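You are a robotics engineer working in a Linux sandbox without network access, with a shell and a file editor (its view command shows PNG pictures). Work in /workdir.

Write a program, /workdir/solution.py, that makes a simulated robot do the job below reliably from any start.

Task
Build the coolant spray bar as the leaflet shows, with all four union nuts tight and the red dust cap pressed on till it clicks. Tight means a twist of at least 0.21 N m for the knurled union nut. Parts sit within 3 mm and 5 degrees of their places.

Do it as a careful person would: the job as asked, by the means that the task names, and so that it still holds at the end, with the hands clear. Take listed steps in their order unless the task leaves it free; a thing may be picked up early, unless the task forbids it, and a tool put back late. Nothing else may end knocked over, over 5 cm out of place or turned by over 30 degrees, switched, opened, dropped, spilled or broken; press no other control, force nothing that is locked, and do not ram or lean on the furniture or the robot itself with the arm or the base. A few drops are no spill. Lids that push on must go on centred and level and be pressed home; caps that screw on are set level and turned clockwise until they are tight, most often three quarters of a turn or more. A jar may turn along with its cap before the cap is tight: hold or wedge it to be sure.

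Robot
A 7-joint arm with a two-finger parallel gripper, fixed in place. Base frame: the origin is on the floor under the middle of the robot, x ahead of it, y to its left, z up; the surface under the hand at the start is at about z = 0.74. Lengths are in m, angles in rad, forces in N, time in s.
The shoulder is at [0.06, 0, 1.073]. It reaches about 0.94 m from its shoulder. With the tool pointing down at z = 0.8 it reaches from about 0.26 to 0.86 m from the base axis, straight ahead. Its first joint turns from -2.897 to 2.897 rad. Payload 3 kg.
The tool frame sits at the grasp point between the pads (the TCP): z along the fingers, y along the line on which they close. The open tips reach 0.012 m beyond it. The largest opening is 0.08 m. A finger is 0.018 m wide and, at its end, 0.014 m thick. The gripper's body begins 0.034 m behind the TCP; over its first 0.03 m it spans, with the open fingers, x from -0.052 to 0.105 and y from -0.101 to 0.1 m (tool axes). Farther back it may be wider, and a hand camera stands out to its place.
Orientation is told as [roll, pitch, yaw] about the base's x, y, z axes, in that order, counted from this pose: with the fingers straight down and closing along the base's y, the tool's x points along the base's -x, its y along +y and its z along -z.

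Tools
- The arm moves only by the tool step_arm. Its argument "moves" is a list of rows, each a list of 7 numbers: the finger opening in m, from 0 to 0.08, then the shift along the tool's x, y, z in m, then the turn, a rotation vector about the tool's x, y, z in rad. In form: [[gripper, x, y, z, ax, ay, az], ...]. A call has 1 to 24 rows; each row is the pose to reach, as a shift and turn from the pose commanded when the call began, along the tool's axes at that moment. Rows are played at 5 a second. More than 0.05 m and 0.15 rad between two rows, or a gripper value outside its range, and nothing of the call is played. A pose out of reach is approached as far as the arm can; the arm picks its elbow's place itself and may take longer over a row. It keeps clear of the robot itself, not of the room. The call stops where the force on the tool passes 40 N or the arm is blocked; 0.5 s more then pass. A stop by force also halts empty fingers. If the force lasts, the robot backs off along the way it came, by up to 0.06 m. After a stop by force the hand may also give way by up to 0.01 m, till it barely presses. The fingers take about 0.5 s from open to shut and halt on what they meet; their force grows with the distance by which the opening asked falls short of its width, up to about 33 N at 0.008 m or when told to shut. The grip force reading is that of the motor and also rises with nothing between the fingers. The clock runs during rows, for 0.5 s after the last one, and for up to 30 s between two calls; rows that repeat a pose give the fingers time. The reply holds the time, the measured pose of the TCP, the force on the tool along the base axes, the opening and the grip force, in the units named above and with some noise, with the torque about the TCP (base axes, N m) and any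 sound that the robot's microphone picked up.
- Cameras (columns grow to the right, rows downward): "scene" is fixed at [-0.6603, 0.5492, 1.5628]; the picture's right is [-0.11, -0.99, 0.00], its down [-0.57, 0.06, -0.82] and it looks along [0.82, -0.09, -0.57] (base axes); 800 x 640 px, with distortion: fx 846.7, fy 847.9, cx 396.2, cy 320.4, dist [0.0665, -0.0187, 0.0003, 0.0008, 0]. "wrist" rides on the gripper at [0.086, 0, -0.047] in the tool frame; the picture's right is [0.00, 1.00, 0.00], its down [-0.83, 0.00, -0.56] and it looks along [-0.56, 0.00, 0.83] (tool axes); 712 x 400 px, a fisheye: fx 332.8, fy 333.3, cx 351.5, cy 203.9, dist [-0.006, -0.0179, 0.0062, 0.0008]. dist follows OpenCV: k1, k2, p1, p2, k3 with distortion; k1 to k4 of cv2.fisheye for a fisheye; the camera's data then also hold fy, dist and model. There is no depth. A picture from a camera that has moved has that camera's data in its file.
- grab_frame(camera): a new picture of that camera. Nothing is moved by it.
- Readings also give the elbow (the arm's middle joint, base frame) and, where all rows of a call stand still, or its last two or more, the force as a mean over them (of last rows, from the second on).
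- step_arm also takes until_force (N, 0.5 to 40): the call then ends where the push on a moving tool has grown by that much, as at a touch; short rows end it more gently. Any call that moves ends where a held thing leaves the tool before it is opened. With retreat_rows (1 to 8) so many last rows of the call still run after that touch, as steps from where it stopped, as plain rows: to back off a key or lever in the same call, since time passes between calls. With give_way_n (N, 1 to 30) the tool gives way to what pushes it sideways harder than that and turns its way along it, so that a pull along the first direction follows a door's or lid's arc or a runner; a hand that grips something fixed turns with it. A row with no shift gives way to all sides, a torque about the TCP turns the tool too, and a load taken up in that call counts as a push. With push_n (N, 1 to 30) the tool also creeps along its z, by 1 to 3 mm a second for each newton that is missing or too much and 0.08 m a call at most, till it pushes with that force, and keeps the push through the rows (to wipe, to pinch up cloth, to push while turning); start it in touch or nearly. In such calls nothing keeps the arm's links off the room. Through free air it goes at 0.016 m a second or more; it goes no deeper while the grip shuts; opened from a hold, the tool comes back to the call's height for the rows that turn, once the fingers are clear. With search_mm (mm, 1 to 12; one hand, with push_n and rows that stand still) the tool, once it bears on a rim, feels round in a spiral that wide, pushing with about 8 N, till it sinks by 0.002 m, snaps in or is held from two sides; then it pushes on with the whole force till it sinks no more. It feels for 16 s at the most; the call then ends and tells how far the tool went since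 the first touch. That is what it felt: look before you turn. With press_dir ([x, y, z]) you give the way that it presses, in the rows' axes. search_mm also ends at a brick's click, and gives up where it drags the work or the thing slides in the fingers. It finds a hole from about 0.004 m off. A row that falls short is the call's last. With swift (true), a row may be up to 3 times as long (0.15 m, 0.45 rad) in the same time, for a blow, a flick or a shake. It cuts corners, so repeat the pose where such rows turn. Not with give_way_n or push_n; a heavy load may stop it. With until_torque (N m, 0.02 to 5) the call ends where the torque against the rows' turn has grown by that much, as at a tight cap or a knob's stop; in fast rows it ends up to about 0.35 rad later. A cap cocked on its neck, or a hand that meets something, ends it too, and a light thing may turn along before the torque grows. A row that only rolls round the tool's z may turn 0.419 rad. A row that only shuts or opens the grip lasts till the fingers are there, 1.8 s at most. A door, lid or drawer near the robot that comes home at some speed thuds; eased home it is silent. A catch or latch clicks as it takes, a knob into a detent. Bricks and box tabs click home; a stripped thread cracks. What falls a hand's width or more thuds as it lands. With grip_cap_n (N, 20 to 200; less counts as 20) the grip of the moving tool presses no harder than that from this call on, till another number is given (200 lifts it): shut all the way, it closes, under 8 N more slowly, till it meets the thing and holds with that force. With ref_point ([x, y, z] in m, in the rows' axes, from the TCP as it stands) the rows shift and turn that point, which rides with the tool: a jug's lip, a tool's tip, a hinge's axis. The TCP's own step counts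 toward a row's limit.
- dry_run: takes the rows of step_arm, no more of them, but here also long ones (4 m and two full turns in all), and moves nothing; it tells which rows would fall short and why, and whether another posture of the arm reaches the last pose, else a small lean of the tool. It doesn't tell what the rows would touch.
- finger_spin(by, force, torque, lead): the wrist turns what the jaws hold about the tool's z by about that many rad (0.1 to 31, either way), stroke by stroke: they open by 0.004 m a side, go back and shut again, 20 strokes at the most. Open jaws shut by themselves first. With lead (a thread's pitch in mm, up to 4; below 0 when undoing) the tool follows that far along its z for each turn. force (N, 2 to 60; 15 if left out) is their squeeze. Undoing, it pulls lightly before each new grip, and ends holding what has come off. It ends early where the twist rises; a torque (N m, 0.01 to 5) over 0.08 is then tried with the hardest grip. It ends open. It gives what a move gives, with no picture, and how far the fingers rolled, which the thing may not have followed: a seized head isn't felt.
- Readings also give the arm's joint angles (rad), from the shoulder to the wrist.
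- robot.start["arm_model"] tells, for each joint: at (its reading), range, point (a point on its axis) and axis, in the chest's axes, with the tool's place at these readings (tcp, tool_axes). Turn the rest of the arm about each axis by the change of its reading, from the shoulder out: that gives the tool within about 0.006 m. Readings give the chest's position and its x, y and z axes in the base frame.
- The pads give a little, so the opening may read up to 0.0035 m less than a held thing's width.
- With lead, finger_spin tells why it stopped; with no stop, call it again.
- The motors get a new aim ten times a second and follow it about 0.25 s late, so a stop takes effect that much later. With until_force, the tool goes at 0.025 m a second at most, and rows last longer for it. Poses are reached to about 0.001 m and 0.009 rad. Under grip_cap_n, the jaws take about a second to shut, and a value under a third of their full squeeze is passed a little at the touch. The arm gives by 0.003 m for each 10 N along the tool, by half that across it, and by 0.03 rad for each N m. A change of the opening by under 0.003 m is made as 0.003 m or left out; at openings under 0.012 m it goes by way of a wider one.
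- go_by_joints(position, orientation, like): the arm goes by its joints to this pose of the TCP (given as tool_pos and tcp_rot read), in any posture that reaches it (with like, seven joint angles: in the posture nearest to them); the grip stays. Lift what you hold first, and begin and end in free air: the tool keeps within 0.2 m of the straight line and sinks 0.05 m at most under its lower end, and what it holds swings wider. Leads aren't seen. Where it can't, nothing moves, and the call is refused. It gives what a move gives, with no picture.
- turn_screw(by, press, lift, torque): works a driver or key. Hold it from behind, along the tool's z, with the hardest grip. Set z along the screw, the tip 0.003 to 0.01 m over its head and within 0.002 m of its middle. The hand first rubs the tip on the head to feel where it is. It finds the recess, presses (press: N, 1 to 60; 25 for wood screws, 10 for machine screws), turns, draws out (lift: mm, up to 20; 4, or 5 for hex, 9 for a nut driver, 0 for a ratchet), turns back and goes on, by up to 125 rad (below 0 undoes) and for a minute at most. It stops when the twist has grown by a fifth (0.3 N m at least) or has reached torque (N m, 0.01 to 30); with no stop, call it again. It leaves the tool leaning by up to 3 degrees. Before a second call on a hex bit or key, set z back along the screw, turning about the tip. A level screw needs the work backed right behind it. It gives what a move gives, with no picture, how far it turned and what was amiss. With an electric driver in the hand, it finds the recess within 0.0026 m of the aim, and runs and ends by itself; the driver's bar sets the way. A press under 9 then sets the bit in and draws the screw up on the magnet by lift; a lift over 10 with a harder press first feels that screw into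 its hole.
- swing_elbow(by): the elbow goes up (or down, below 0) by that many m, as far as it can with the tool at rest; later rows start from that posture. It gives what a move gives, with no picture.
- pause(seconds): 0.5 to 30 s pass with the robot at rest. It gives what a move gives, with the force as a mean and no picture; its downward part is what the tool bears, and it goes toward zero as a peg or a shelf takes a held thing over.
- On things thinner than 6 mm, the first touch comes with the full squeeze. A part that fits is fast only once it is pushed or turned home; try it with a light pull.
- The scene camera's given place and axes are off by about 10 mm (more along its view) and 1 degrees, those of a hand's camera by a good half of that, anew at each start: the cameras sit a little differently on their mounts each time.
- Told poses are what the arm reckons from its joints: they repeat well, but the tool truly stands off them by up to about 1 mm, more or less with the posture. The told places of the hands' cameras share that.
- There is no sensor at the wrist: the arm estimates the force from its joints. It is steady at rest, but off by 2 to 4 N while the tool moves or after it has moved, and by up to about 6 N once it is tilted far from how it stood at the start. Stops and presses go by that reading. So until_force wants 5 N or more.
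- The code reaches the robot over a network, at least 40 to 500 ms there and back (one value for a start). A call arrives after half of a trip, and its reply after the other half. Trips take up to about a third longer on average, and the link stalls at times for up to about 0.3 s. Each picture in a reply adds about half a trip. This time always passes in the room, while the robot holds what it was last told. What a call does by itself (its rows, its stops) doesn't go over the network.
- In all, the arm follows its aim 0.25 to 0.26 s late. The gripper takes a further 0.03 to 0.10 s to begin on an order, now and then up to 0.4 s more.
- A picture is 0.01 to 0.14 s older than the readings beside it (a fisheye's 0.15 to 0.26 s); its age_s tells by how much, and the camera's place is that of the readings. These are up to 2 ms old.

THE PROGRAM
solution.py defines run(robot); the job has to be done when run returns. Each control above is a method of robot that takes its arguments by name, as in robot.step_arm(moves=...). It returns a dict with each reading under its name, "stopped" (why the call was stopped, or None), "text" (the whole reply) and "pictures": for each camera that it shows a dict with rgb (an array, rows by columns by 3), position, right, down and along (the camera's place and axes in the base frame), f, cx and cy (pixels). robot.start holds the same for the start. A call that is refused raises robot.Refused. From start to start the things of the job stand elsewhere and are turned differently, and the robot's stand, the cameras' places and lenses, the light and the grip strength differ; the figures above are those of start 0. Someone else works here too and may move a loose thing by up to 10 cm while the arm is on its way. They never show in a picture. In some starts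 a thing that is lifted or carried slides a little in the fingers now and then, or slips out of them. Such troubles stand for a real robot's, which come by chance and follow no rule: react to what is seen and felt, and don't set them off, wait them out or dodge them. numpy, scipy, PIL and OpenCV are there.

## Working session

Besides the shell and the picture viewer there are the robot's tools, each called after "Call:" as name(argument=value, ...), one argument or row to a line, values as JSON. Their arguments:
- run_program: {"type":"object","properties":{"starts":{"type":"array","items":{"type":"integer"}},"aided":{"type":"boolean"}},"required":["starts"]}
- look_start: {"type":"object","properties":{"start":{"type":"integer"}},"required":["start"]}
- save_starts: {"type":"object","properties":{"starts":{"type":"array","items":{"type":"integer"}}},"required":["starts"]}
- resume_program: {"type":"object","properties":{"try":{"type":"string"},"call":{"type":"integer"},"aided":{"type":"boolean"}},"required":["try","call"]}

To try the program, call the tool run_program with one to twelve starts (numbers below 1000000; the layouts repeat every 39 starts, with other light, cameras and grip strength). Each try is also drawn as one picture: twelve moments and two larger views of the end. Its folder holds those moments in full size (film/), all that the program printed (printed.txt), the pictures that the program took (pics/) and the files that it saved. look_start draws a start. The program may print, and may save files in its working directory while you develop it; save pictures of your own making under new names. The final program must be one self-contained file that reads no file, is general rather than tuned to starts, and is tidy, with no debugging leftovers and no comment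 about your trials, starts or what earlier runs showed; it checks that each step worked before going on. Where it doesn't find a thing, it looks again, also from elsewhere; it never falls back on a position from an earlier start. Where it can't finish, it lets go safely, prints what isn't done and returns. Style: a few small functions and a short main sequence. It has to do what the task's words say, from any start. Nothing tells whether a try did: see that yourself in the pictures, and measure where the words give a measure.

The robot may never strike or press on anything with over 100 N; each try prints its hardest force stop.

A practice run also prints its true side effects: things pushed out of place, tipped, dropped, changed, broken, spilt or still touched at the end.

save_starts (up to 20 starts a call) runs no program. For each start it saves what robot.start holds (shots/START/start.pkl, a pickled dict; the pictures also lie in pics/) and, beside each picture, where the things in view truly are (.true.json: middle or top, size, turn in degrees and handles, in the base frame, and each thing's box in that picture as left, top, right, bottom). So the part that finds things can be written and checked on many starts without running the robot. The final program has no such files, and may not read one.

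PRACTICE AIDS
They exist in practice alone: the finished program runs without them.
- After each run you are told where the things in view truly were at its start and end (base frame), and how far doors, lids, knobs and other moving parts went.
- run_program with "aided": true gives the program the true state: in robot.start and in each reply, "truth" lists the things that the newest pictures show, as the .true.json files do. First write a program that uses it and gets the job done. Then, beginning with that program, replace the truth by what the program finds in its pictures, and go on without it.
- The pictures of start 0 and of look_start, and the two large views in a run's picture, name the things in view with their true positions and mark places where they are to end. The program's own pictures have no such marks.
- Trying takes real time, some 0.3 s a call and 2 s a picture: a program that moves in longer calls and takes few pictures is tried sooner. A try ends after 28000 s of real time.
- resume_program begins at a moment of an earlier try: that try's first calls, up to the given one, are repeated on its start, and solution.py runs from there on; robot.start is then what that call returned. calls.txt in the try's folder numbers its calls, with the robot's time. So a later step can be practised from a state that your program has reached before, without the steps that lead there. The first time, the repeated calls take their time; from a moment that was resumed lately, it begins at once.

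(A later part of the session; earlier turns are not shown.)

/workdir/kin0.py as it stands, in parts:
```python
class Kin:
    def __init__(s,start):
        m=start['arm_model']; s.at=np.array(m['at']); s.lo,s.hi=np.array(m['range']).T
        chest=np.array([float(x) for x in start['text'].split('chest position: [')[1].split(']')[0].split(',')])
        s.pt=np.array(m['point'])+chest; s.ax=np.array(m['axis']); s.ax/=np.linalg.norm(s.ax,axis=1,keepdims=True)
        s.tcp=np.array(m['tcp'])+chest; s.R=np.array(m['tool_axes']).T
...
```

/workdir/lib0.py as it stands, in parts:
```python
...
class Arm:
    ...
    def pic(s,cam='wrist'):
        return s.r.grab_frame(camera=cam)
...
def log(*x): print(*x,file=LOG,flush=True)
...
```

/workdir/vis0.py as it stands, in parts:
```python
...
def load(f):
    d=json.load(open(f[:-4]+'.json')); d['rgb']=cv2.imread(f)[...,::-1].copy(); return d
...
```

```bash
cd /workdir; mkdir -p src; cat > src/a_head.py <<'E'
"""Builds the coolant spray bar with a 7-joint arm and its wrist camera.

Lengths are in metres, except in the part drawings, which are in millimetres.
A pose is a pair (position, rotation matrix) in the robot's base frame.
"""
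from dataclasses import dataclass
from functools import lru_cache

import cv2
import numpy as np
from scipy.spatial.transform import Rotation

MM = 1e-3
UP = np.array([0.0, 0.0, 1.0])
BENCH = 0.74
BOARD_SIZE = np.array([0.26, 0.2, 0.018])
BLOCK_SIZE = np.array([0.216, 0.04, 0.038])
PLATE_SIZE = np.array([0.244, 0.072, 0.008])
LEAFLET_SIZE = np.array([0.42, 0.134, 0.265])
PORTS = np.array([[x, 0, 0.052] for x in (-0.088, -0.024, 0.032, 0.088)])
CAMERA = np.array([0.086, 0.0, -0.047])
SIGHT = np.array([-0.56, 0.0, 0.83])
FINGERS_DOWN = np.diag([-1.0, 1.0, -1.0])
FINGERTIP = 0.012


class Trouble(Exception):
    """A step did not work out."""


def turn(vector):
    return Rotation.from_rotvec(vector).as_matrix()


def about(axis, angle):
    return turn(np.multiply.outer(angle, np.eye(3)[axis]))


def angle_between(a, b):
    return Rotation.from_matrix(a @ np.swapaxes(b, -1, -2)).magnitude()


def unit(v):
    return v / (np.linalg.norm(v, axis=-1, keepdims=True) + 1e-12)


def grid(*axes):
    return np.stack(np.meshgrid(*axes, indexing="ij"), -1).reshape(-1, len(axes))


def flat_pose(x, y, yaw):
    return np.array([x, y, BENCH]), about(2, yaw)


def to_world(pose, points):
    return pose[0] + points @ pose[1].T


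def to_local(pose, points):
    return (points - pose[0]) @ pose[1]

E
cat > src/c_view.py <<'E'

# ---------------------------------------------------------------- pictures

class View:
    """A wrist picture, balanced on the green bench, with its camera."""

    def __init__(self, picture, tool, opening, mount):
        axes = np.array([picture["right"], picture["down"], picture["along"]]).T
        self.told = np.array(picture["position"]), Rotation.from_matrix(axes).as_matrix()
        self.focal = np.array([picture["f"], picture["fy"]])
        self.centre = np.array([picture["cx"], picture["cy"]])
        self.lens = np.r_[picture["dist"][::-1], 1.0]
        self.tool = tool
        self.set_mount(mount)
        self.read_colours(picture["rgb"].astype(np.float32))
        self.mask_fingers(opening)

    def set_mount(self, mount):
        self.pose = to_world(self.told, mount[:3]), self.told[1] @ turn(mount[3:])

    def read_colours(self, rgb):
        green = rgb[..., 1] > 1.1 * np.maximum(rgb[..., 0], rgb[..., 2]) + 3
        bench = np.median(rgb[green], 0) if green.sum() > 2000 else np.array([125, 150, 125])
        self.image = (rgb * np.array([123, 150, 128]) / bench).astype(np.float32)
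        red, self.light, blue = np.moveaxis(cv2.GaussianBlur(self.image, (0, 0), 0.9) + 6, 2, 0)
        red, blue = np.log(red / self.light), np.log(blue / self.light)
        grey = (abs(red) < 0.16) & (abs(blue) < 0.2)
        self.colour = {"green": (red < -0.09) & (blue < -0.06),
                       "blue": (blue > 0.2) & (red < -0.1),
                       "brass": (red > 0.02) & (red < 0.45) & (blue < -0.25),
                       "red": (red > 0.45) & (blue > -0.4)}
        self.colour["grey"] = grey & ~self.colour["green"]
        self.colour["dark"] = self.colour["grey"] & (self.light < 135)
        self.colour["pale"] = self.colour["grey"] & (self.light > 135)
        smooth = np.sqrt(cv2.GaussianBlur(self.image, (0, 0), 0.8) + 6)
        gx, gy = (cv2.Sobel(smooth, -1, *d, scale=1 / 8) for d in ((1, 0), (0, 1)))
        xx, yy, xy = (gx * gx).sum(2), (gy * gy).sum(2), (gx * gy).sum(2)
        self.grain = np.dstack([xx - yy, 2 * xy]) / (xx + yy + 0.04)[..., None]

    def mask_fingers(self, opening):
        rows, columns = np.indices(self.light.shape)
        mask = (np.hypot(columns - self.centre[0], rows - self.centre[1]) < 340).astype(np.uint8)
        for side in (-1, 1):
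            for low, high in (((-10, 0.5, -8), (10, 15, 13)), ((-11, 8, -36), (11, 30, -6))):
                box = (grid(*zip(low, high)) * MM + [0, opening / 2, 0]) * [1, side, 1]
                corners = self.project(to_world(self.tool, box)).round().astype(np.int32)
                cv2.fillConvexPoly(mask, cv2.convexHull(corners), 0)
        mask[:3], mask[-3:] = 0, 0
        self.clear = mask

    def project(self, points):
        p = to_local(self.pose, points)
        radius = np.hypot(p[..., 0], p[..., 1]) + 1e-12
        angle = np.minimum(np.arctan2(radius, p[..., 2]), 1.5)
        scale = angle * np.polyval(self.lens, angle ** 2) / radius
        return p[..., :2] * scale[..., None] * self.focal + self.centre

    def on_plane(self, pixels, height):
        p = (pixels - self.centre) / self.focal
        angle = radius = np.linalg.norm(p, axis=-1, keepdims=True) + 1e-12
        for _ in range(6):
            angle = radius / np.polyval(self.lens, angle ** 2)
        ray = np.concatenate([p * np.sin(angle) / radius, np.cos(angle)], -1) @ self.pose[1].T
        return self.pose[0] + ray * (height - self.pose[0][2]) / np.minimum(ray[..., 2:], -1e-3)

    def normals(self, points, tangents):
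        pixels = self.project(points)
        along = unit(self.project(points + 1e-4 * tangents) - pixels)
        return pixels, along[..., ::-1] * [-1, 1]


def sample(image, pixels, how=cv2.INTER_LINEAR):
    """The image's values at the pixels, zero outside."""
    table = np.float32(pixels).reshape(len(pixels), -1, 2)
    values = cv2.remap(np.asarray(image, np.float32), table, None, how)
    return values.reshape(pixels.shape[:-1] + image.shape[2:])


def agreement(view, pixels, normals):
    """1 where the picture has an edge across the normal, 0 where it is plain."""
    x, y = normals[..., 0], normals[..., 1]
    grain = sample(view.grain, pixels)
    return grain[..., 0] * (x * x - y * y) + grain[..., 1] * 2 * x * y


def nearest_edges(view, pixels, normals, reach):
    """Offsets along the normals to the nearest clear edges, and their weights."""
    steps = np.arange(-reach - 1, reach + 1.1, 0.5)
    lines = pixels[:, None] + normals[:, None] * steps[:, None]
    aside = normals[:, None, ::-1] * [1, -1]
    profile = sum(sample(view.image, lines + k * aside, cv2.INTER_CUBIC) for k in (-1, 0, 1)) / 3
    slope = np.linalg.norm(profile[:, 2:] - profile[:, :-2], axis=2)
    before, here, after, steps = slope[:, :-2], slope[:, 1:-1], slope[:, 2:], steps[2:-2]
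    strength = np.maximum(agreement(view, lines[:, 2:-2], normals[:, None]), 0)
    merit = ((here > before) & (here >= after)) * strength * here ** 0.3
    merit = merit * np.exp(-(steps / reach) ** 2 * 1.5)
    best = np.arange(len(pixels)), merit.argmax(1)
    bend = np.minimum(before[best] - 2 * here[best] + after[best], -1e-6)
    offsets = steps[best[1]] + np.clip(0.25 * (before[best] - after[best]) / bend, -0.5, 0.5)
    return offsets, strength[best] * (merit[best] > 0)


def find_outline(view, outline, pose, reach):
    """The outline's points in sight, with the pixel, normal and weight of each one's edge."""
    points, tangents = outline(to_local(pose, view.pose[0]))
    pixels, normals = view.normals(to_world(pose, points), tangents @ pose[1].T)
    seen = sample(view.clear, pixels) > 0.9 if len(points) else np.zeros(0, bool)
    if not seen.any():
        return points[seen], pixels[seen], normals[seen], np.zeros(0), np.zeros(0)
    points, pixels, normals = points[seen], pixels[seen], normals[seen]
    offsets, weights = nearest_edges(view, pixels, normals, reach)
    return points, pixels + normals * offsets[:, None], normals, weights, offsets


def edge_hits(views, outline, pose):
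    """For each outline point in sight, how well an edge in the picture lies on it (0 to 1)."""
    found = [find_outline(view, outline, pose, 2) for view in views]
    return np.concatenate([weights * np.exp(-(offsets / 1.2) ** 2) for *_, weights, offsets in found])


def align(views, outline, pose_of, start, spread, reaches=(5, 3, 2, 2)):
    """The parameters for pose_of, near start, that lay the outline on the pictures' edges."""
    x, nudges = np.array(start, float), 1e-5 * np.eye(len(start))
    for reach in reaches:
        pose = pose_of(x)
        found = [find_outline(view, outline, pose, reach) for view in views]
        weights = np.concatenate([f[3] for f in found])

        def misses(y):
            pose = pose_of(y)
            return np.concatenate([((view.project(to_world(pose, points)) - edges) * normals).sum(1)
                                   for view, (points, edges, normals, *_) in zip(views, found)])

        miss = misses(x)
        slopes = np.stack([(misses(x + nudge) - miss) / 1e-5 for nudge in nudges], 1)
        prior, step = np.diag(1 / np.square(spread)), np.zeros(len(x))
        for _ in range(6):
            trust = slopes.T * weights / (1 + ((miss + slopes @ step) / (0.3 * reach)) ** 2)
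            step = -np.linalg.solve(trust @ slopes + prior, trust @ miss + prior @ (x - start))
        x = x + step
    pose_of(x)
    return x

E
cat > src/d_big.py <<'E'

# ---------------------------------------------------------------- the bar, the boards and the leaflet

CELL = 0.004
MAP_CORNER = np.array([-0.2, -0.9])
MAP_SHAPE = (350, 500)


def top_view(views, colour, height):
    """A map of the share of views that show the colour, and of where any view reaches."""
    places = MAP_CORNER + CELL * grid(*map(np.arange, MAP_SHAPE))
    places = np.c_[places, np.full(len(places), BENCH + height)].reshape(*MAP_SHAPE, 3)
    shown, seen = 0, 0
    for view in views:
        pixels = view.project(places)
        weight = sample(view.clear, pixels) / np.square(places - view.pose[0]).sum(2) ** 2
        shown, seen = shown + weight * sample(view.colour[colour], pixels), seen + weight
    return np.float32(shown / (seen + 1e-6)), seen > 0


def find_rectangles(inside, outside, size, count):
    """The best places (x, y, yaw) for rectangles that are filled with one map and ringed by the other."""
    half = int((np.hypot(*size[:2]) / 2 + 0.02) / CELL)
    offsets = CELL * grid(*[np.arange(-half, half + 1)] * 2)
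    yaws, scores = np.radians(np.arange(0, 180, 3)), []
    for yaw in yaws:
        beyond = (abs(offsets @ about(2, yaw)[:2, :2]) - size[:2] / 2).max(1).reshape(2 * half + 1, -1)
        masks = beyond < 0, (beyond > 0) & (beyond < 0.02)
        scores.append(sum(cv2.filter2D(image, -1, np.float32(mask / mask.sum()))
                          for image, mask in zip((inside, outside), masks)))
    best, turns, found = np.max(scores, 0), np.argmax(scores, 0), []
    for _ in range(count):
        cell = np.unravel_index(best.argmax(), MAP_SHAPE)
        found.append([*(MAP_CORNER + CELL * np.array(cell)), yaws[turns[cell]]])
        cv2.circle(best, (int(cell[1]), int(cell[0])), int(max(0.05, 0.8 * size[1]) / CELL), 0, -1)
    return found


def fit_flat(views, outline, guess, reaches=(12, 8, 5, 3, 2, 2)):
    """Fits a thing that rests on the bench; gives its (x, y, yaw) and how well it fits (0 to 1)."""
    place = align(views, outline, lambda x: flat_pose(*x), guess, [0.01, 0.01, 0.1], reaches)
    hits = edge_hits(views, outline, flat_pose(*place))
    return place, hits.sum() / (len(hits) + 20)


def find_bar(views, outline):
    green, seen = top_view(views, "green", 0.02)
    guesses = find_rectangles(seen - green, green, PLATE_SIZE, 3)
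    fits = [fit_flat(views, outline, np.add(guess, [0, 0, half_turn]))
            for guess in guesses for half_turn in (0, np.pi)]
    return max(fits, key=lambda fit: fit[1])


def find_boards(views):
    dark, green = (top_view(views, colour, BOARD_SIZE[2])[0] for colour in ("dark", "green"))
    fits = [fit_flat(views, board_outline, guess) for guess in find_rectangles(dark, green, BOARD_SIZE, 4)]
    return sorted(fits, key=lambda fit: -fit[1])[:2]


def find_leaflet(views):
    pale, green = (top_view(views, colour, 0.0)[0] for colour in ("pale", "green"))
    strip = np.array([LEAFLET_SIZE[0], 0.03])
    fits = []
    for x, y, yaw in find_rectangles(pale, green, strip, 5):
        yaw += np.pi * (about(2, yaw)[:2, 1] @ [x, y] < 0)
        foot = to_world(flat_pose(x, y, yaw), np.array([0, -strip[1] / 2, 0]))
        fits.append(fit_flat(views, leaflet_outline, [*foot[:2], yaw], (20, 12, 8, 5, 3, 2)))
    return max(fits, key=lambda fit: fit[1])

E
cat > src/b_shape.py <<'E'

# ---------------------------------------------------------------- shapes

# Half sections (radius, height in mm) of the turned parts, from the foot round the outside to the top.
SECTIONS = {
    "port": [(11, -14), (11, -1), (10, 0), (6.7, 0), (6.4, -1), (6.4, -14)],
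}


def polygon_edges(corners, spacing=0.006):
    points, tangents = [], []
    for a, b in zip(corners, np.roll(corners, -1, 0)):
        count = int(np.linalg.norm(b - a) / spacing)
        points.append(np.linspace(a, b, count + 2)[1:-1])
        tangents.append(np.tile(unit(b - a), (count, 1)))
    return np.vstack(points), np.vstack(tangents)


def top_edges(size):
    return polygon_edges(np.array([[-1, -1, 2], [1, -1, 2], [1, 1, 2], [-1, 1, 2]]) * size / 2)


def board_outline(eye):
    return top_edges(BOARD_SIZE)


def leaflet_outline(eye):
    return polygon_edges(np.array([[-0.5, 0, 0], [0.5, 0, 0], [0.5, 1, 1], [-0.5, 1, 1]]) * LEAFLET_SIZE, 0.012)


def sight_lines(points, eye):
    return points[:, None] + unit(eye - points)[:, None] * np.arange(1, 70, 1.0)[:, None] * MM


def bar_outline(eye):
    a=np.linspace(0,2*np.pi,32,endpoint=False); c=np.stack([np.cos(a),np.sin(a),0*a],1); t=np.stack([-np.sin(a),np.cos(a),0*a],1)
    pieces = [top_edges(BLOCK_SIZE), top_edges(PLATE_SIZE)]+[(p+c*r,t) for p in PORTS for r in (.0066,.01)]
    points, tangents = map(np.vstack, zip(*pieces))
    lines = sight_lines(points, eye)
    hidden = (abs(lines) < BLOCK_SIZE * [0.5, 0.5, 1]).all(2).any(1)
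    return points[~hidden], tangents[~hidden]

E
cat > dev.py <<'E'
import json,pickle,glob,os,sys,time
import numpy as np, cv2
np.set_printoptions(precision=4,suppress=True,linewidth=200)
for _f in sorted(glob.glob('/workdir/src/[a-h]_*.py')): exec(compile(open(_f).read(),_f,'exec'))
def loadpic(f):
    d=json.load(open(f[:-4]+'.json')); d['rgb']=cv2.imread(f)[...,::-1].copy(); return d
def toolof(pic):
    A=np.array([pic['right'],pic['down'],pic['along']]).T
    s=unit(SIGHT); C=np.array([[0,1,0],np.cross(s,[0,1,0]),s]).T
    R=Rotation.from_matrix(A@C.T).as_matrix(); return np.array(pic['position'])-R@CAMERA,R
def loadview(f,mount=np.zeros(6),opening=.08):
    p=loadpic(f); return View(p,toolof(p),opening,mount)
def draw(v,items,k=1,box=None):
    im=np.clip(v.image,0,255).astype(np.uint8); o=np.zeros(2)
    if box is not None:
        x,y,h=map(int,box); im=cv2.getRectSubPix(im,(2*h+1,2*h+1),(x,y)); o=np.array([x-h,y-h])
    im=cv2.resize(im,None,fx=k,fy=k,interpolation=cv2.INTER_CUBIC)
    for outline,pose,*col in items:
        P=outline(to_local(pose,v.pose[0]))[0]
        for q in v.project(to_world(pose,P)):
            if abs(q).max()<2000: cv2.circle(im,tuple(np.int32(((q-o+.5)*k-.5)*16)),12,col[0] if col else (255,0,255),-1,16,4)
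    return im
def tile(ims,cols,out='/workdir/tmp/c.png'):
    h=max(i.shape[0] for i in ims); w=max(i.shape[1] for i in ims)
    ims=[cv2.copyMakeBorder(i,0,h-i.shape[0],0,w-i.shape[1],0) for i in ims]
    while len(ims)%cols: ims.append(np.zeros_like(ims[0]))
    cv2.imwrite(out,np.vstack([np.hstack(ims[i:i+cols]) for i in range(0,len(ims),cols)])[...,::-1])
def label(im,t): cv2.putText(im,t,(3,14),0,.45,(255,255,0),1); return im
E
cat > tmp/t1.py <<'E'
import sys; sys.path.insert(0,'.')
from dev import *
ims=[]
for s in range(39):
    t0=time.time()
    v=loadview(f'shots/{s}/pics/000_wrist.png'); T=json.load(open(f'shots/{s}/pics/000_scene.true.json'))['things'][0]
    b,q=find_bar([v],bar_outline); B=find_boards([v]); l,ql=find_leaflet([v])
    print(s,'bar',((b[:2]-T['centre'][:2])*1000).round(),round((np.degrees(b[2])-T['yaw']+180)%360-180),'%.2f'%q,'boards',[round(float(x[1]),2) for x in B],'leaf',l[:2].round(2),np.degrees(l[2]).round(),'%.2f'%ql,'%.1fs'%(time.time()-t0))
    im=draw(v,[(bar_outline,flat_pose(*b)),(leaflet_outline,flat_pose(*l),(255,0,0))]+[(board_outline,flat_pose(*x[0]),(255,255,0)) for x in B]); im[v.clear==0]//=2
    ims.append(label(im,str(s)))
tile(ims[7:16],3)
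E
python3 tmp/t1.py
```

```text
0 bar [-7. -8.] -1 0.68 boards [0.61, 0.37] leaf [0.59 0.61] 321.0 0.71 3.0s
1 bar [ -7. -19.] 1 0.50 boards [0.62, 0.21] leaf [0.67 0.47] 316.0 0.63 3.8s
2 bar [ 0. -6.] 0 0.55 boards [0.44, 0.26] leaf [0.69 0.63] 305.0 0.60 4.0s
3 bar [  0. -17.] 180 0.43 boards [0.59, 0.3] leaf [0.73 0.88] 241.0 0.45 4.1s
4 bar [-8.  0.] 0 0.63 boards [0.62, 0.44] leaf [0.58 0.52] 317.0 0.62 3.5s
5 bar [ -7. -10.] 0 0.48 boards [0.45, 0.23] leaf [0.67 0.63] 304.0 0.61 3.5s
6 bar [-3. -2.] 1 0.60 boards [0.55, 0.49] leaf [ 0.84 -0.13] 271.0 0.66 3.0s
7 bar [-6.  1.] 0 0.65 boards [0.42, 0.39] leaf [0.69 0.5 ] 316.0 0.60 3.1s
8 bar [ 0. -2.] 0 0.60 boards [0.57, 0.42] leaf [0.76 0.54] 314.0 0.61 3.7s
9 bar [-1.  6.] -1 0.52 boards [0.41, 0.2] leaf [0.98 0.69] 230.0 0.44 3.6s
10 bar [ 0. -4.] 180 0.42 boards [0.6, 0.33] leaf [0.89 0.8 ] 235.0 0.51 3.6s
11 bar [-6.  6.] 180 0.44 boards [0.65, 0.2] leaf [0.82 1.  ] 232.0 0.46 3.5s
12 bar [-6.  4.] 1 0.56 boards [0.59, 0.52] leaf [0.78 0.48] 316.0 0.61 3.4s
13 bar [-1. -6.] -1 0.39 boards [0.45, 0.34] leaf [0.76 1.07] 236.0 0.50 3.0s
14 bar [-1. -5.] 1 0.52 boards [0.54, 0.2] leaf [0.74 0.6 ] 312.0 0.68 3.4s
15 bar [ 1. -2.] 0 0.63 boards [0.83, 0.5] leaf [0.61 0.52] 316.0 0.69 3.7s
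16 bar [-3.  3.] 1 0.63 boards [0.7, 0.62] leaf [0.8  0.94] 234.0 0.38 3.8s
17 bar [10. -9.] 0 0.53 boards [0.65, 0.4] leaf [0.69 0.43] 308.0 0.63 3.9s
18 bar [-6. -1.] 0 0.53 boards [0.56, 0.5] leaf [0.75 0.5 ] 330.0 0.60 3.6s
19 bar [ 6. -2.] 0 0.46 boards [0.56, 0.44] leaf [0.77 0.4 ] 255.0 0.64 3.0s
20 bar [-159.  312.] 83 0.15 boards [0.46, 0.43] leaf [0.71 0.6 ] 332.0 0.54 3.4s
21 bar [-7.  3.] 0 0.48 boards [0.52, 0.39] leaf [0.85 0.94] 232.0 0.41 3.8s
22 bar [  5. -17.] 0 0.47 boards [0.66, 0.25] leaf [0.83 0.83] 241.0 0.48 3.8s
23 bar [  2. -13.] -1 0.50 boards [0.61, 0.24] leaf [0.72 0.67] 306.0 0.54 3.7s
24 bar [-87. 342.] 90 0.23 boards [0.55, 0.46] leaf [ 0.97 -0.23] 282.0 0.31 3.7s
25 bar [ 5. -5.] 0 0.62 boards [0.75, 0.66] leaf [0.7  0.61] 313.0 0.68 3.3s
26 bar [2. 4.] 0 0.50 boards [0.43, 0.39] leaf [1.   0.55] 21.0 0.56 3.2s
27 bar [5. 6.] 0 0.60 boards [0.65, 0.2] leaf [0.71 0.52] 301.0 0.63 3.6s
28 bar [-7.  0.] -1 0.55 boards [0.73, 0.47] leaf [0.45 0.66] 317.0 0.60 3.6s
29 bar [ -3. -17.] 1 0.51 boards [0.61, 0.18] leaf [0.73 0.78] 241.0 0.45 3.8s
30 bar [ -8. -13.] 0 0.53 boards [0.54, 0.38] leaf [0.59 0.54] 323.0 0.62 3.6s
31 bar [ 1. -3.] 0 0.59 boards [0.58, 0.43] leaf [0.69 0.56] 326.0 0.61 3.4s
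32 bar [38. 14.] 180 0.28 boards [0.58, 0.41] leaf [0.68 0.51] 312.0 0.61 3.1s
33 bar [-1.  2.] 0 0.61 boards [0.74, 0.4] leaf [0.6 0.6] 325.0 0.67 3.7s
34 bar [-5. -4.] 1 0.58 boards [0.56, 0.23] leaf [0.74 0.49] 318.0 0.61 3.7s
35 bar [-7. -5.] 0 0.42 boards [0.68, 0.65] leaf [0.74 0.86] 236.0 0.42 3.7s
36 bar [ -1. -11.] 0 0.53 boards [0.51, 0.31] leaf [0.71 0.79] 241.0 0.48 3.7s
37 bar [-4.  1.] 1 0.52 boards [0.44, 0.42] leaf [0.73 0.49] 300.0 0.68 3.5s
38 bar [8. 5.] 1 0.53 boards [0.6, 0.4] leaf [0.58 0.55] 308.0 0.68 3.0s
```

View /workdir/tmp/c.png

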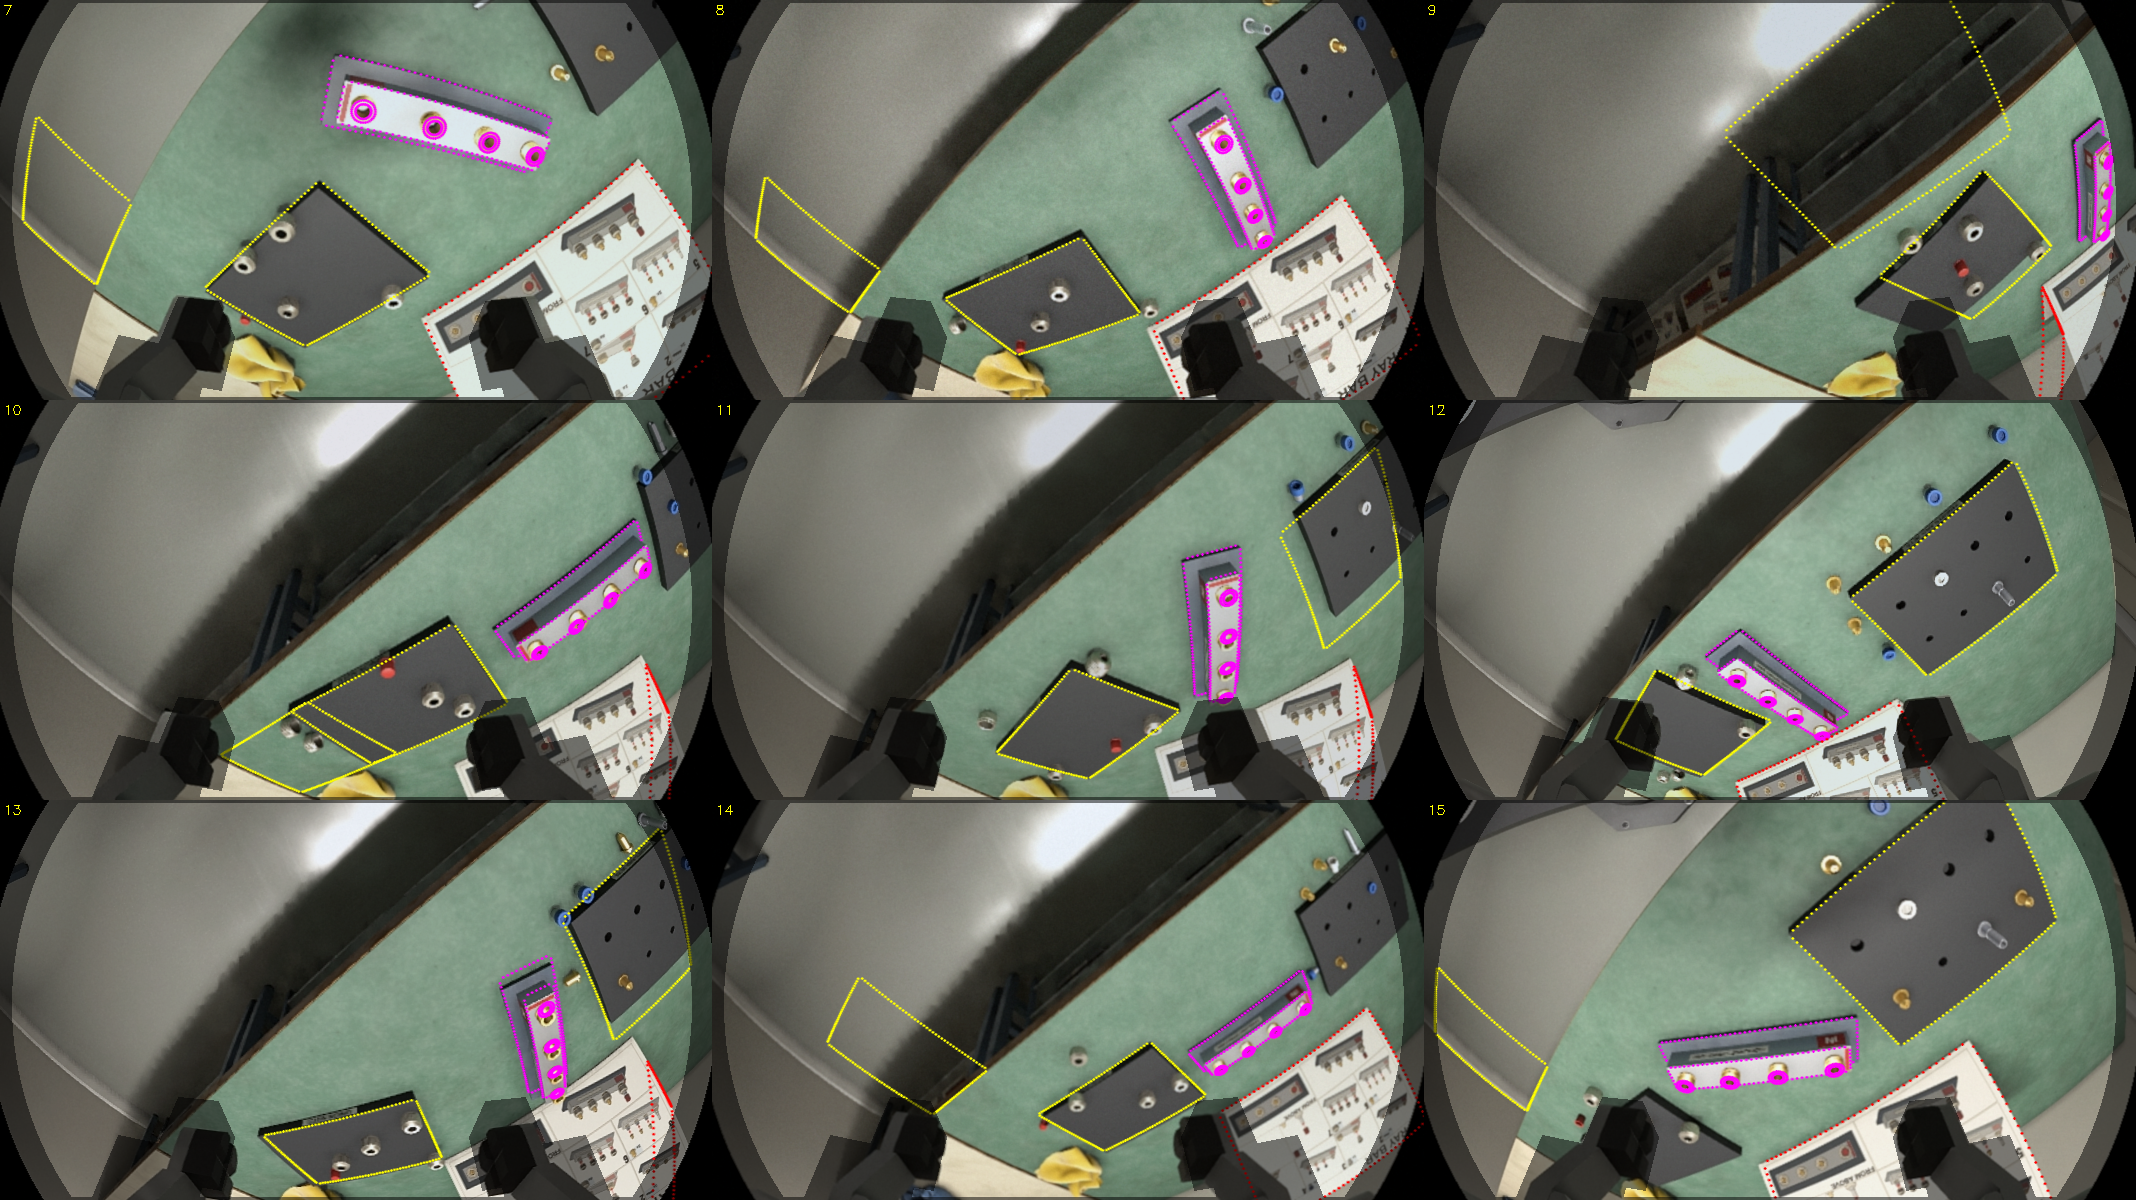

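```bash
cd /workdir; ls; wc -l src/*.py dev.py lib0.py kin0.py
```

```text
dev.py
kin0.py
lib0.py
mont.py
pics
runs
shots
solution.py
src
start0
tmp
vis0.py
   61 src/a_head.py
   42 src/b_shape.py
  143 src/c_view.py
   69 src/d_big.py
   28 dev.py
   36 lib0.py
   24 kin0.py
  403 total
```

```bash
cd /workdir; cat src/a_head.py src/b_shape.py src/c_view.py
```

```text
"""Builds the coolant spray bar with a 7-joint arm and its wrist camera.

Lengths are in metres, except in the part drawings, which are in millimetres.
A pose is a pair (position, rotation matrix) in the robot's base frame.
"""
from dataclasses import dataclass
from functools import lru_cache

import cv2
import numpy as np
from scipy.spatial.transform import Rotation

MM = 1e-3
UP = np.array([0.0, 0.0, 1.0])
BENCH = 0.74
BOARD_SIZE = np.array([0.26, 0.2, 0.018])
BLOCK_SIZE = np.array([0.216, 0.04, 0.038])
PLATE_SIZE = np.array([0.244, 0.072, 0.008])
LEAFLET_SIZE = np.array([0.42, 0.134, 0.265])
PORTS = np.array([[x, 0, 0.052] for x in (-0.088, -0.024, 0.032, 0.088)])
CAMERA = np.array([0.086, 0.0, -0.047])
SIGHT = np.array([-0.56, 0.0, 0.83])
FINGERS_DOWN = np.diag([-1.0, 1.0, -1.0])
FINGERTIP = 0.012


class Trouble(Exception):
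    """A step did not work out."""


def turn(vector):
    return Rotation.from_rotvec(vector).as_matrix()


def about(axis, angle):
    return turn(np.multiply.outer(angle, np.eye(3)[axis]))


def angle_between(a, b):
    return Rotation.from_matrix(a @ np.swapaxes(b, -1, -2)).magnitude()


def unit(v):
    return v / (np.linalg.norm(v, axis=-1, keepdims=True) + 1e-12)


def grid(*axes):
    return np.stack(np.meshgrid(*axes, indexing="ij"), -1).reshape(-1, len(axes))


def flat_pose(x, y, yaw):
    return np.array([x, y, BENCH]), about(2, yaw)


def to_world(pose, points):
    return pose[0] + points @ pose[1].T


def to_local(pose, points):
    return (points - pose[0]) @ pose[1]


# ---------------------------------------------------------------- shapes

# Half sections (radius, height in mm) of the turned parts, from the foot round the outside to the top.
SECTIONS = {
    "port": [(11, -14), (11, -1), (10, 0), (6.7, 0), (6.4, -1), (6.4, -14)],
}


def polygon_edges(corners, spacing=0.006):
    points, tangents = [], []
    for a, b in zip(corners, np.roll(corners, -1, 0)):
        count = int(np.linalg.norm(b - a) / spacing)
        points.append(np.linspace(a, b, count + 2)[1:-1])
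        tangents.append(np.tile(unit(b - a), (count, 1)))
    return np.vstack(points), np.vstack(tangents)


def top_edges(size):
    return polygon_edges(np.array([[-1, -1, 2], [1, -1, 2], [1, 1, 2], [-1, 1, 2]]) * size / 2)


def board_outline(eye):
    return top_edges(BOARD_SIZE)


def leaflet_outline(eye):
    return polygon_edges(np.array([[-0.5, 0, 0], [0.5, 0, 0], [0.5, 1, 1], [-0.5, 1, 1]]) * LEAFLET_SIZE, 0.012)


def sight_lines(points, eye):
    return points[:, None] + unit(eye - points)[:, None] * np.arange(1, 70, 1.0)[:, None] * MM


def bar_outline(eye):
    a=np.linspace(0,2*np.pi,32,endpoint=False); c=np.stack([np.cos(a),np.sin(a),0*a],1); t=np.stack([-np.sin(a),np.cos(a),0*a],1)
    pieces = [top_edges(BLOCK_SIZE), top_edges(PLATE_SIZE)]+[(p+c*r,t) for p in PORTS for r in (.0066,.01)]
    points, tangents = map(np.vstack, zip(*pieces))
    lines = sight_lines(points, eye)
    hidden = (abs(lines) < BLOCK_SIZE * [0.5, 0.5, 1]).all(2).any(1)
    return points[~hidden], tangents[~hidden]


# ---------------------------------------------------------------- pictures

class View:
    """A wrist picture, balanced on the green bench, with its camera."""

    def __init__(self, picture, tool, opening, mount):
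        axes = np.array([picture["right"], picture["down"], picture["along"]]).T
        self.told = np.array(picture["position"]), Rotation.from_matrix(axes).as_matrix()
        self.focal = np.array([picture["f"], picture["fy"]])
        self.centre = np.array([picture["cx"], picture["cy"]])
        self.lens = np.r_[picture["dist"][::-1], 1.0]
        self.tool = tool
        self.set_mount(mount)
        self.read_colours(picture["rgb"].astype(np.float32))
        self.mask_fingers(opening)

    def set_mount(self, mount):
        self.pose = to_world(self.told, mount[:3]), self.told[1] @ turn(mount[3:])

    def read_colours(self, rgb):
        green = rgb[..., 1] > 1.1 * np.maximum(rgb[..., 0], rgb[..., 2]) + 3
        bench = np.median(rgb[green], 0) if green.sum() > 2000 else np.array([125, 150, 125])
        self.image = (rgb * np.array([123, 150, 128]) / bench).astype(np.float32)
        red, self.light, blue = np.moveaxis(cv2.GaussianBlur(self.image, (0, 0), 0.9) + 6, 2, 0)
        red, blue = np.log(red / self.light), np.log(blue / self.light)
        grey = (abs(red) < 0.16) & (abs(blue) < 0.2)
        self.colour = {"green": (red < -0.09) & (blue < -0.06),
                       "blue": (blue > 0.2) & (red < -0.1),
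                       "brass": (red > 0.02) & (red < 0.45) & (blue < -0.25),
                       "red": (red > 0.45) & (blue > -0.4)}
        self.colour["grey"] = grey & ~self.colour["green"]
        self.colour["dark"] = self.colour["grey"] & (self.light < 135)
        self.colour["pale"] = self.colour["grey"] & (self.light > 135)
        smooth = np.sqrt(cv2.GaussianBlur(self.image, (0, 0), 0.8) + 6)
        gx, gy = (cv2.Sobel(smooth, -1, *d, scale=1 / 8) for d in ((1, 0), (0, 1)))
        xx, yy, xy = (gx * gx).sum(2), (gy * gy).sum(2), (gx * gy).sum(2)
        self.grain = np.dstack([xx - yy, 2 * xy]) / (xx + yy + 0.04)[..., None]

    def mask_fingers(self, opening):
        rows, columns = np.indices(self.light.shape)
        mask = (np.hypot(columns - self.centre[0], rows - self.centre[1]) < 340).astype(np.uint8)
        for side in (-1, 1):
            for low, high in (((-10, 0.5, -8), (10, 15, 13)), ((-11, 8, -36), (11, 30, -6))):
                box = (grid(*zip(low, high)) * MM + [0, opening / 2, 0]) * [1, side, 1]
                corners = self.project(to_world(self.tool, box)).round().astype(np.int32)
                cv2.fillConvexPoly(mask, cv2.convexHull(corners), 0)
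        mask[:3], mask[-3:] = 0, 0
        self.clear = mask

    def project(self, points):
        p = to_local(self.pose, points)
        radius = np.hypot(p[..., 0], p[..., 1]) + 1e-12
        angle = np.minimum(np.arctan2(radius, p[..., 2]), 1.5)
        scale = angle * np.polyval(self.lens, angle ** 2) / radius
        return p[..., :2] * scale[..., None] * self.focal + self.centre

    def on_plane(self, pixels, height):
        p = (pixels - self.centre) / self.focal
        angle = radius = np.linalg.norm(p, axis=-1, keepdims=True) + 1e-12
        for _ in range(6):
            angle = radius / np.polyval(self.lens, angle ** 2)
        ray = np.concatenate([p * np.sin(angle) / radius, np.cos(angle)], -1) @ self.pose[1].T
        return self.pose[0] + ray * (height - self.pose[0][2]) / np.minimum(ray[..., 2:], -1e-3)

    def normals(self, points, tangents):
        pixels = self.project(points)
        along = unit(self.project(points + 1e-4 * tangents) - pixels)
        return pixels, along[..., ::-1] * [-1, 1]


def sample(image, pixels, how=cv2.INTER_LINEAR):
    """The image's values at the pixels, zero outside."""
    table = np.float32(pixels).reshape(len(pixels), -1, 2)
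    values = cv2.remap(np.asarray(image, np.float32), table, None, how)
    return values.reshape(pixels.shape[:-1] + image.shape[2:])


def agreement(view, pixels, normals):
    """1 where the picture has an edge across the normal, 0 where it is plain."""
    x, y = normals[..., 0], normals[..., 1]
    grain = sample(view.grain, pixels)
    return grain[..., 0] * (x * x - y * y) + grain[..., 1] * 2 * x * y


def nearest_edges(view, pixels, normals, reach):
    """Offsets along the normals to the nearest clear edges, and their weights."""
    steps = np.arange(-reach - 1, reach + 1.1, 0.5)
    lines = pixels[:, None] + normals[:, None] * steps[:, None]
    aside = normals[:, None, ::-1] * [1, -1]
    profile = sum(sample(view.image, lines + k * aside, cv2.INTER_CUBIC) for k in (-1, 0, 1)) / 3
    slope = np.linalg.norm(profile[:, 2:] - profile[:, :-2], axis=2)
    before, here, after, steps = slope[:, :-2], slope[:, 1:-1], slope[:, 2:], steps[2:-2]
    strength = np.maximum(agreement(view, lines[:, 2:-2], normals[:, None]), 0)
    merit = ((here > before) & (here >= after)) * strength * here ** 0.3
    merit = merit * np.exp(-(steps / reach) ** 2 * 1.5)
    best = np.arange(len(pixels)), merit.argmax(1)
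    bend = np.minimum(before[best] - 2 * here[best] + after[best], -1e-6)
    offsets = steps[best[1]] + np.clip(0.25 * (before[best] - after[best]) / bend, -0.5, 0.5)
    return offsets, strength[best] * (merit[best] > 0)


def find_outline(view, outline, pose, reach):
    """The outline's points in sight, with the pixel, normal and weight of each one's edge."""
    points, tangents = outline(to_local(pose, view.pose[0]))
    pixels, normals = view.normals(to_world(pose, points), tangents @ pose[1].T)
    seen = sample(view.clear, pixels) > 0.9 if len(points) else np.zeros(0, bool)
    if not seen.any():
        return points[seen], pixels[seen], normals[seen], np.zeros(0), np.zeros(0)
    points, pixels, normals = points[seen], pixels[seen], normals[seen]
    offsets, weights = nearest_edges(view, pixels, normals, reach)
    return points, pixels + normals * offsets[:, None], normals, weights, offsets


def edge_hits(views, outline, pose):
    """For each outline point in sight, how well an edge in the picture lies on it (0 to 1)."""
    found = [find_outline(view, outline, pose, 2) for view in views]
    return np.concatenate([weights * np.exp(-(offsets / 1.2) ** 2) for *_, weights, offsets in found])


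def align(views, outline, pose_of, start, spread, reaches=(5, 3, 2, 2)):
    """The parameters for pose_of, near start, that lay the outline on the pictures' edges."""
    x, nudges = np.array(start, float), 1e-5 * np.eye(len(start))
    for reach in reaches:
        pose = pose_of(x)
        found = [find_outline(view, outline, pose, reach) for view in views]
        weights = np.concatenate([f[3] for f in found])

        def misses(y):
            pose = pose_of(y)
            return np.concatenate([((view.project(to_world(pose, points)) - edges) * normals).sum(1)
                                   for view, (points, edges, normals, *_) in zip(views, found)])

        miss = misses(x)
        slopes = np.stack([(misses(x + nudge) - miss) / 1e-5 for nudge in nudges], 1)
        prior, step = np.diag(1 / np.square(spread)), np.zeros(len(x))
        for _ in range(6):
            trust = slopes.T * weights / (1 + ((miss + slopes @ step) / (0.3 * reach)) ** 2)
            step = -np.linalg.solve(trust @ slopes + prior, trust @ miss + prior @ (x - start))
        x = x + step
    pose_of(x)
    return x
```

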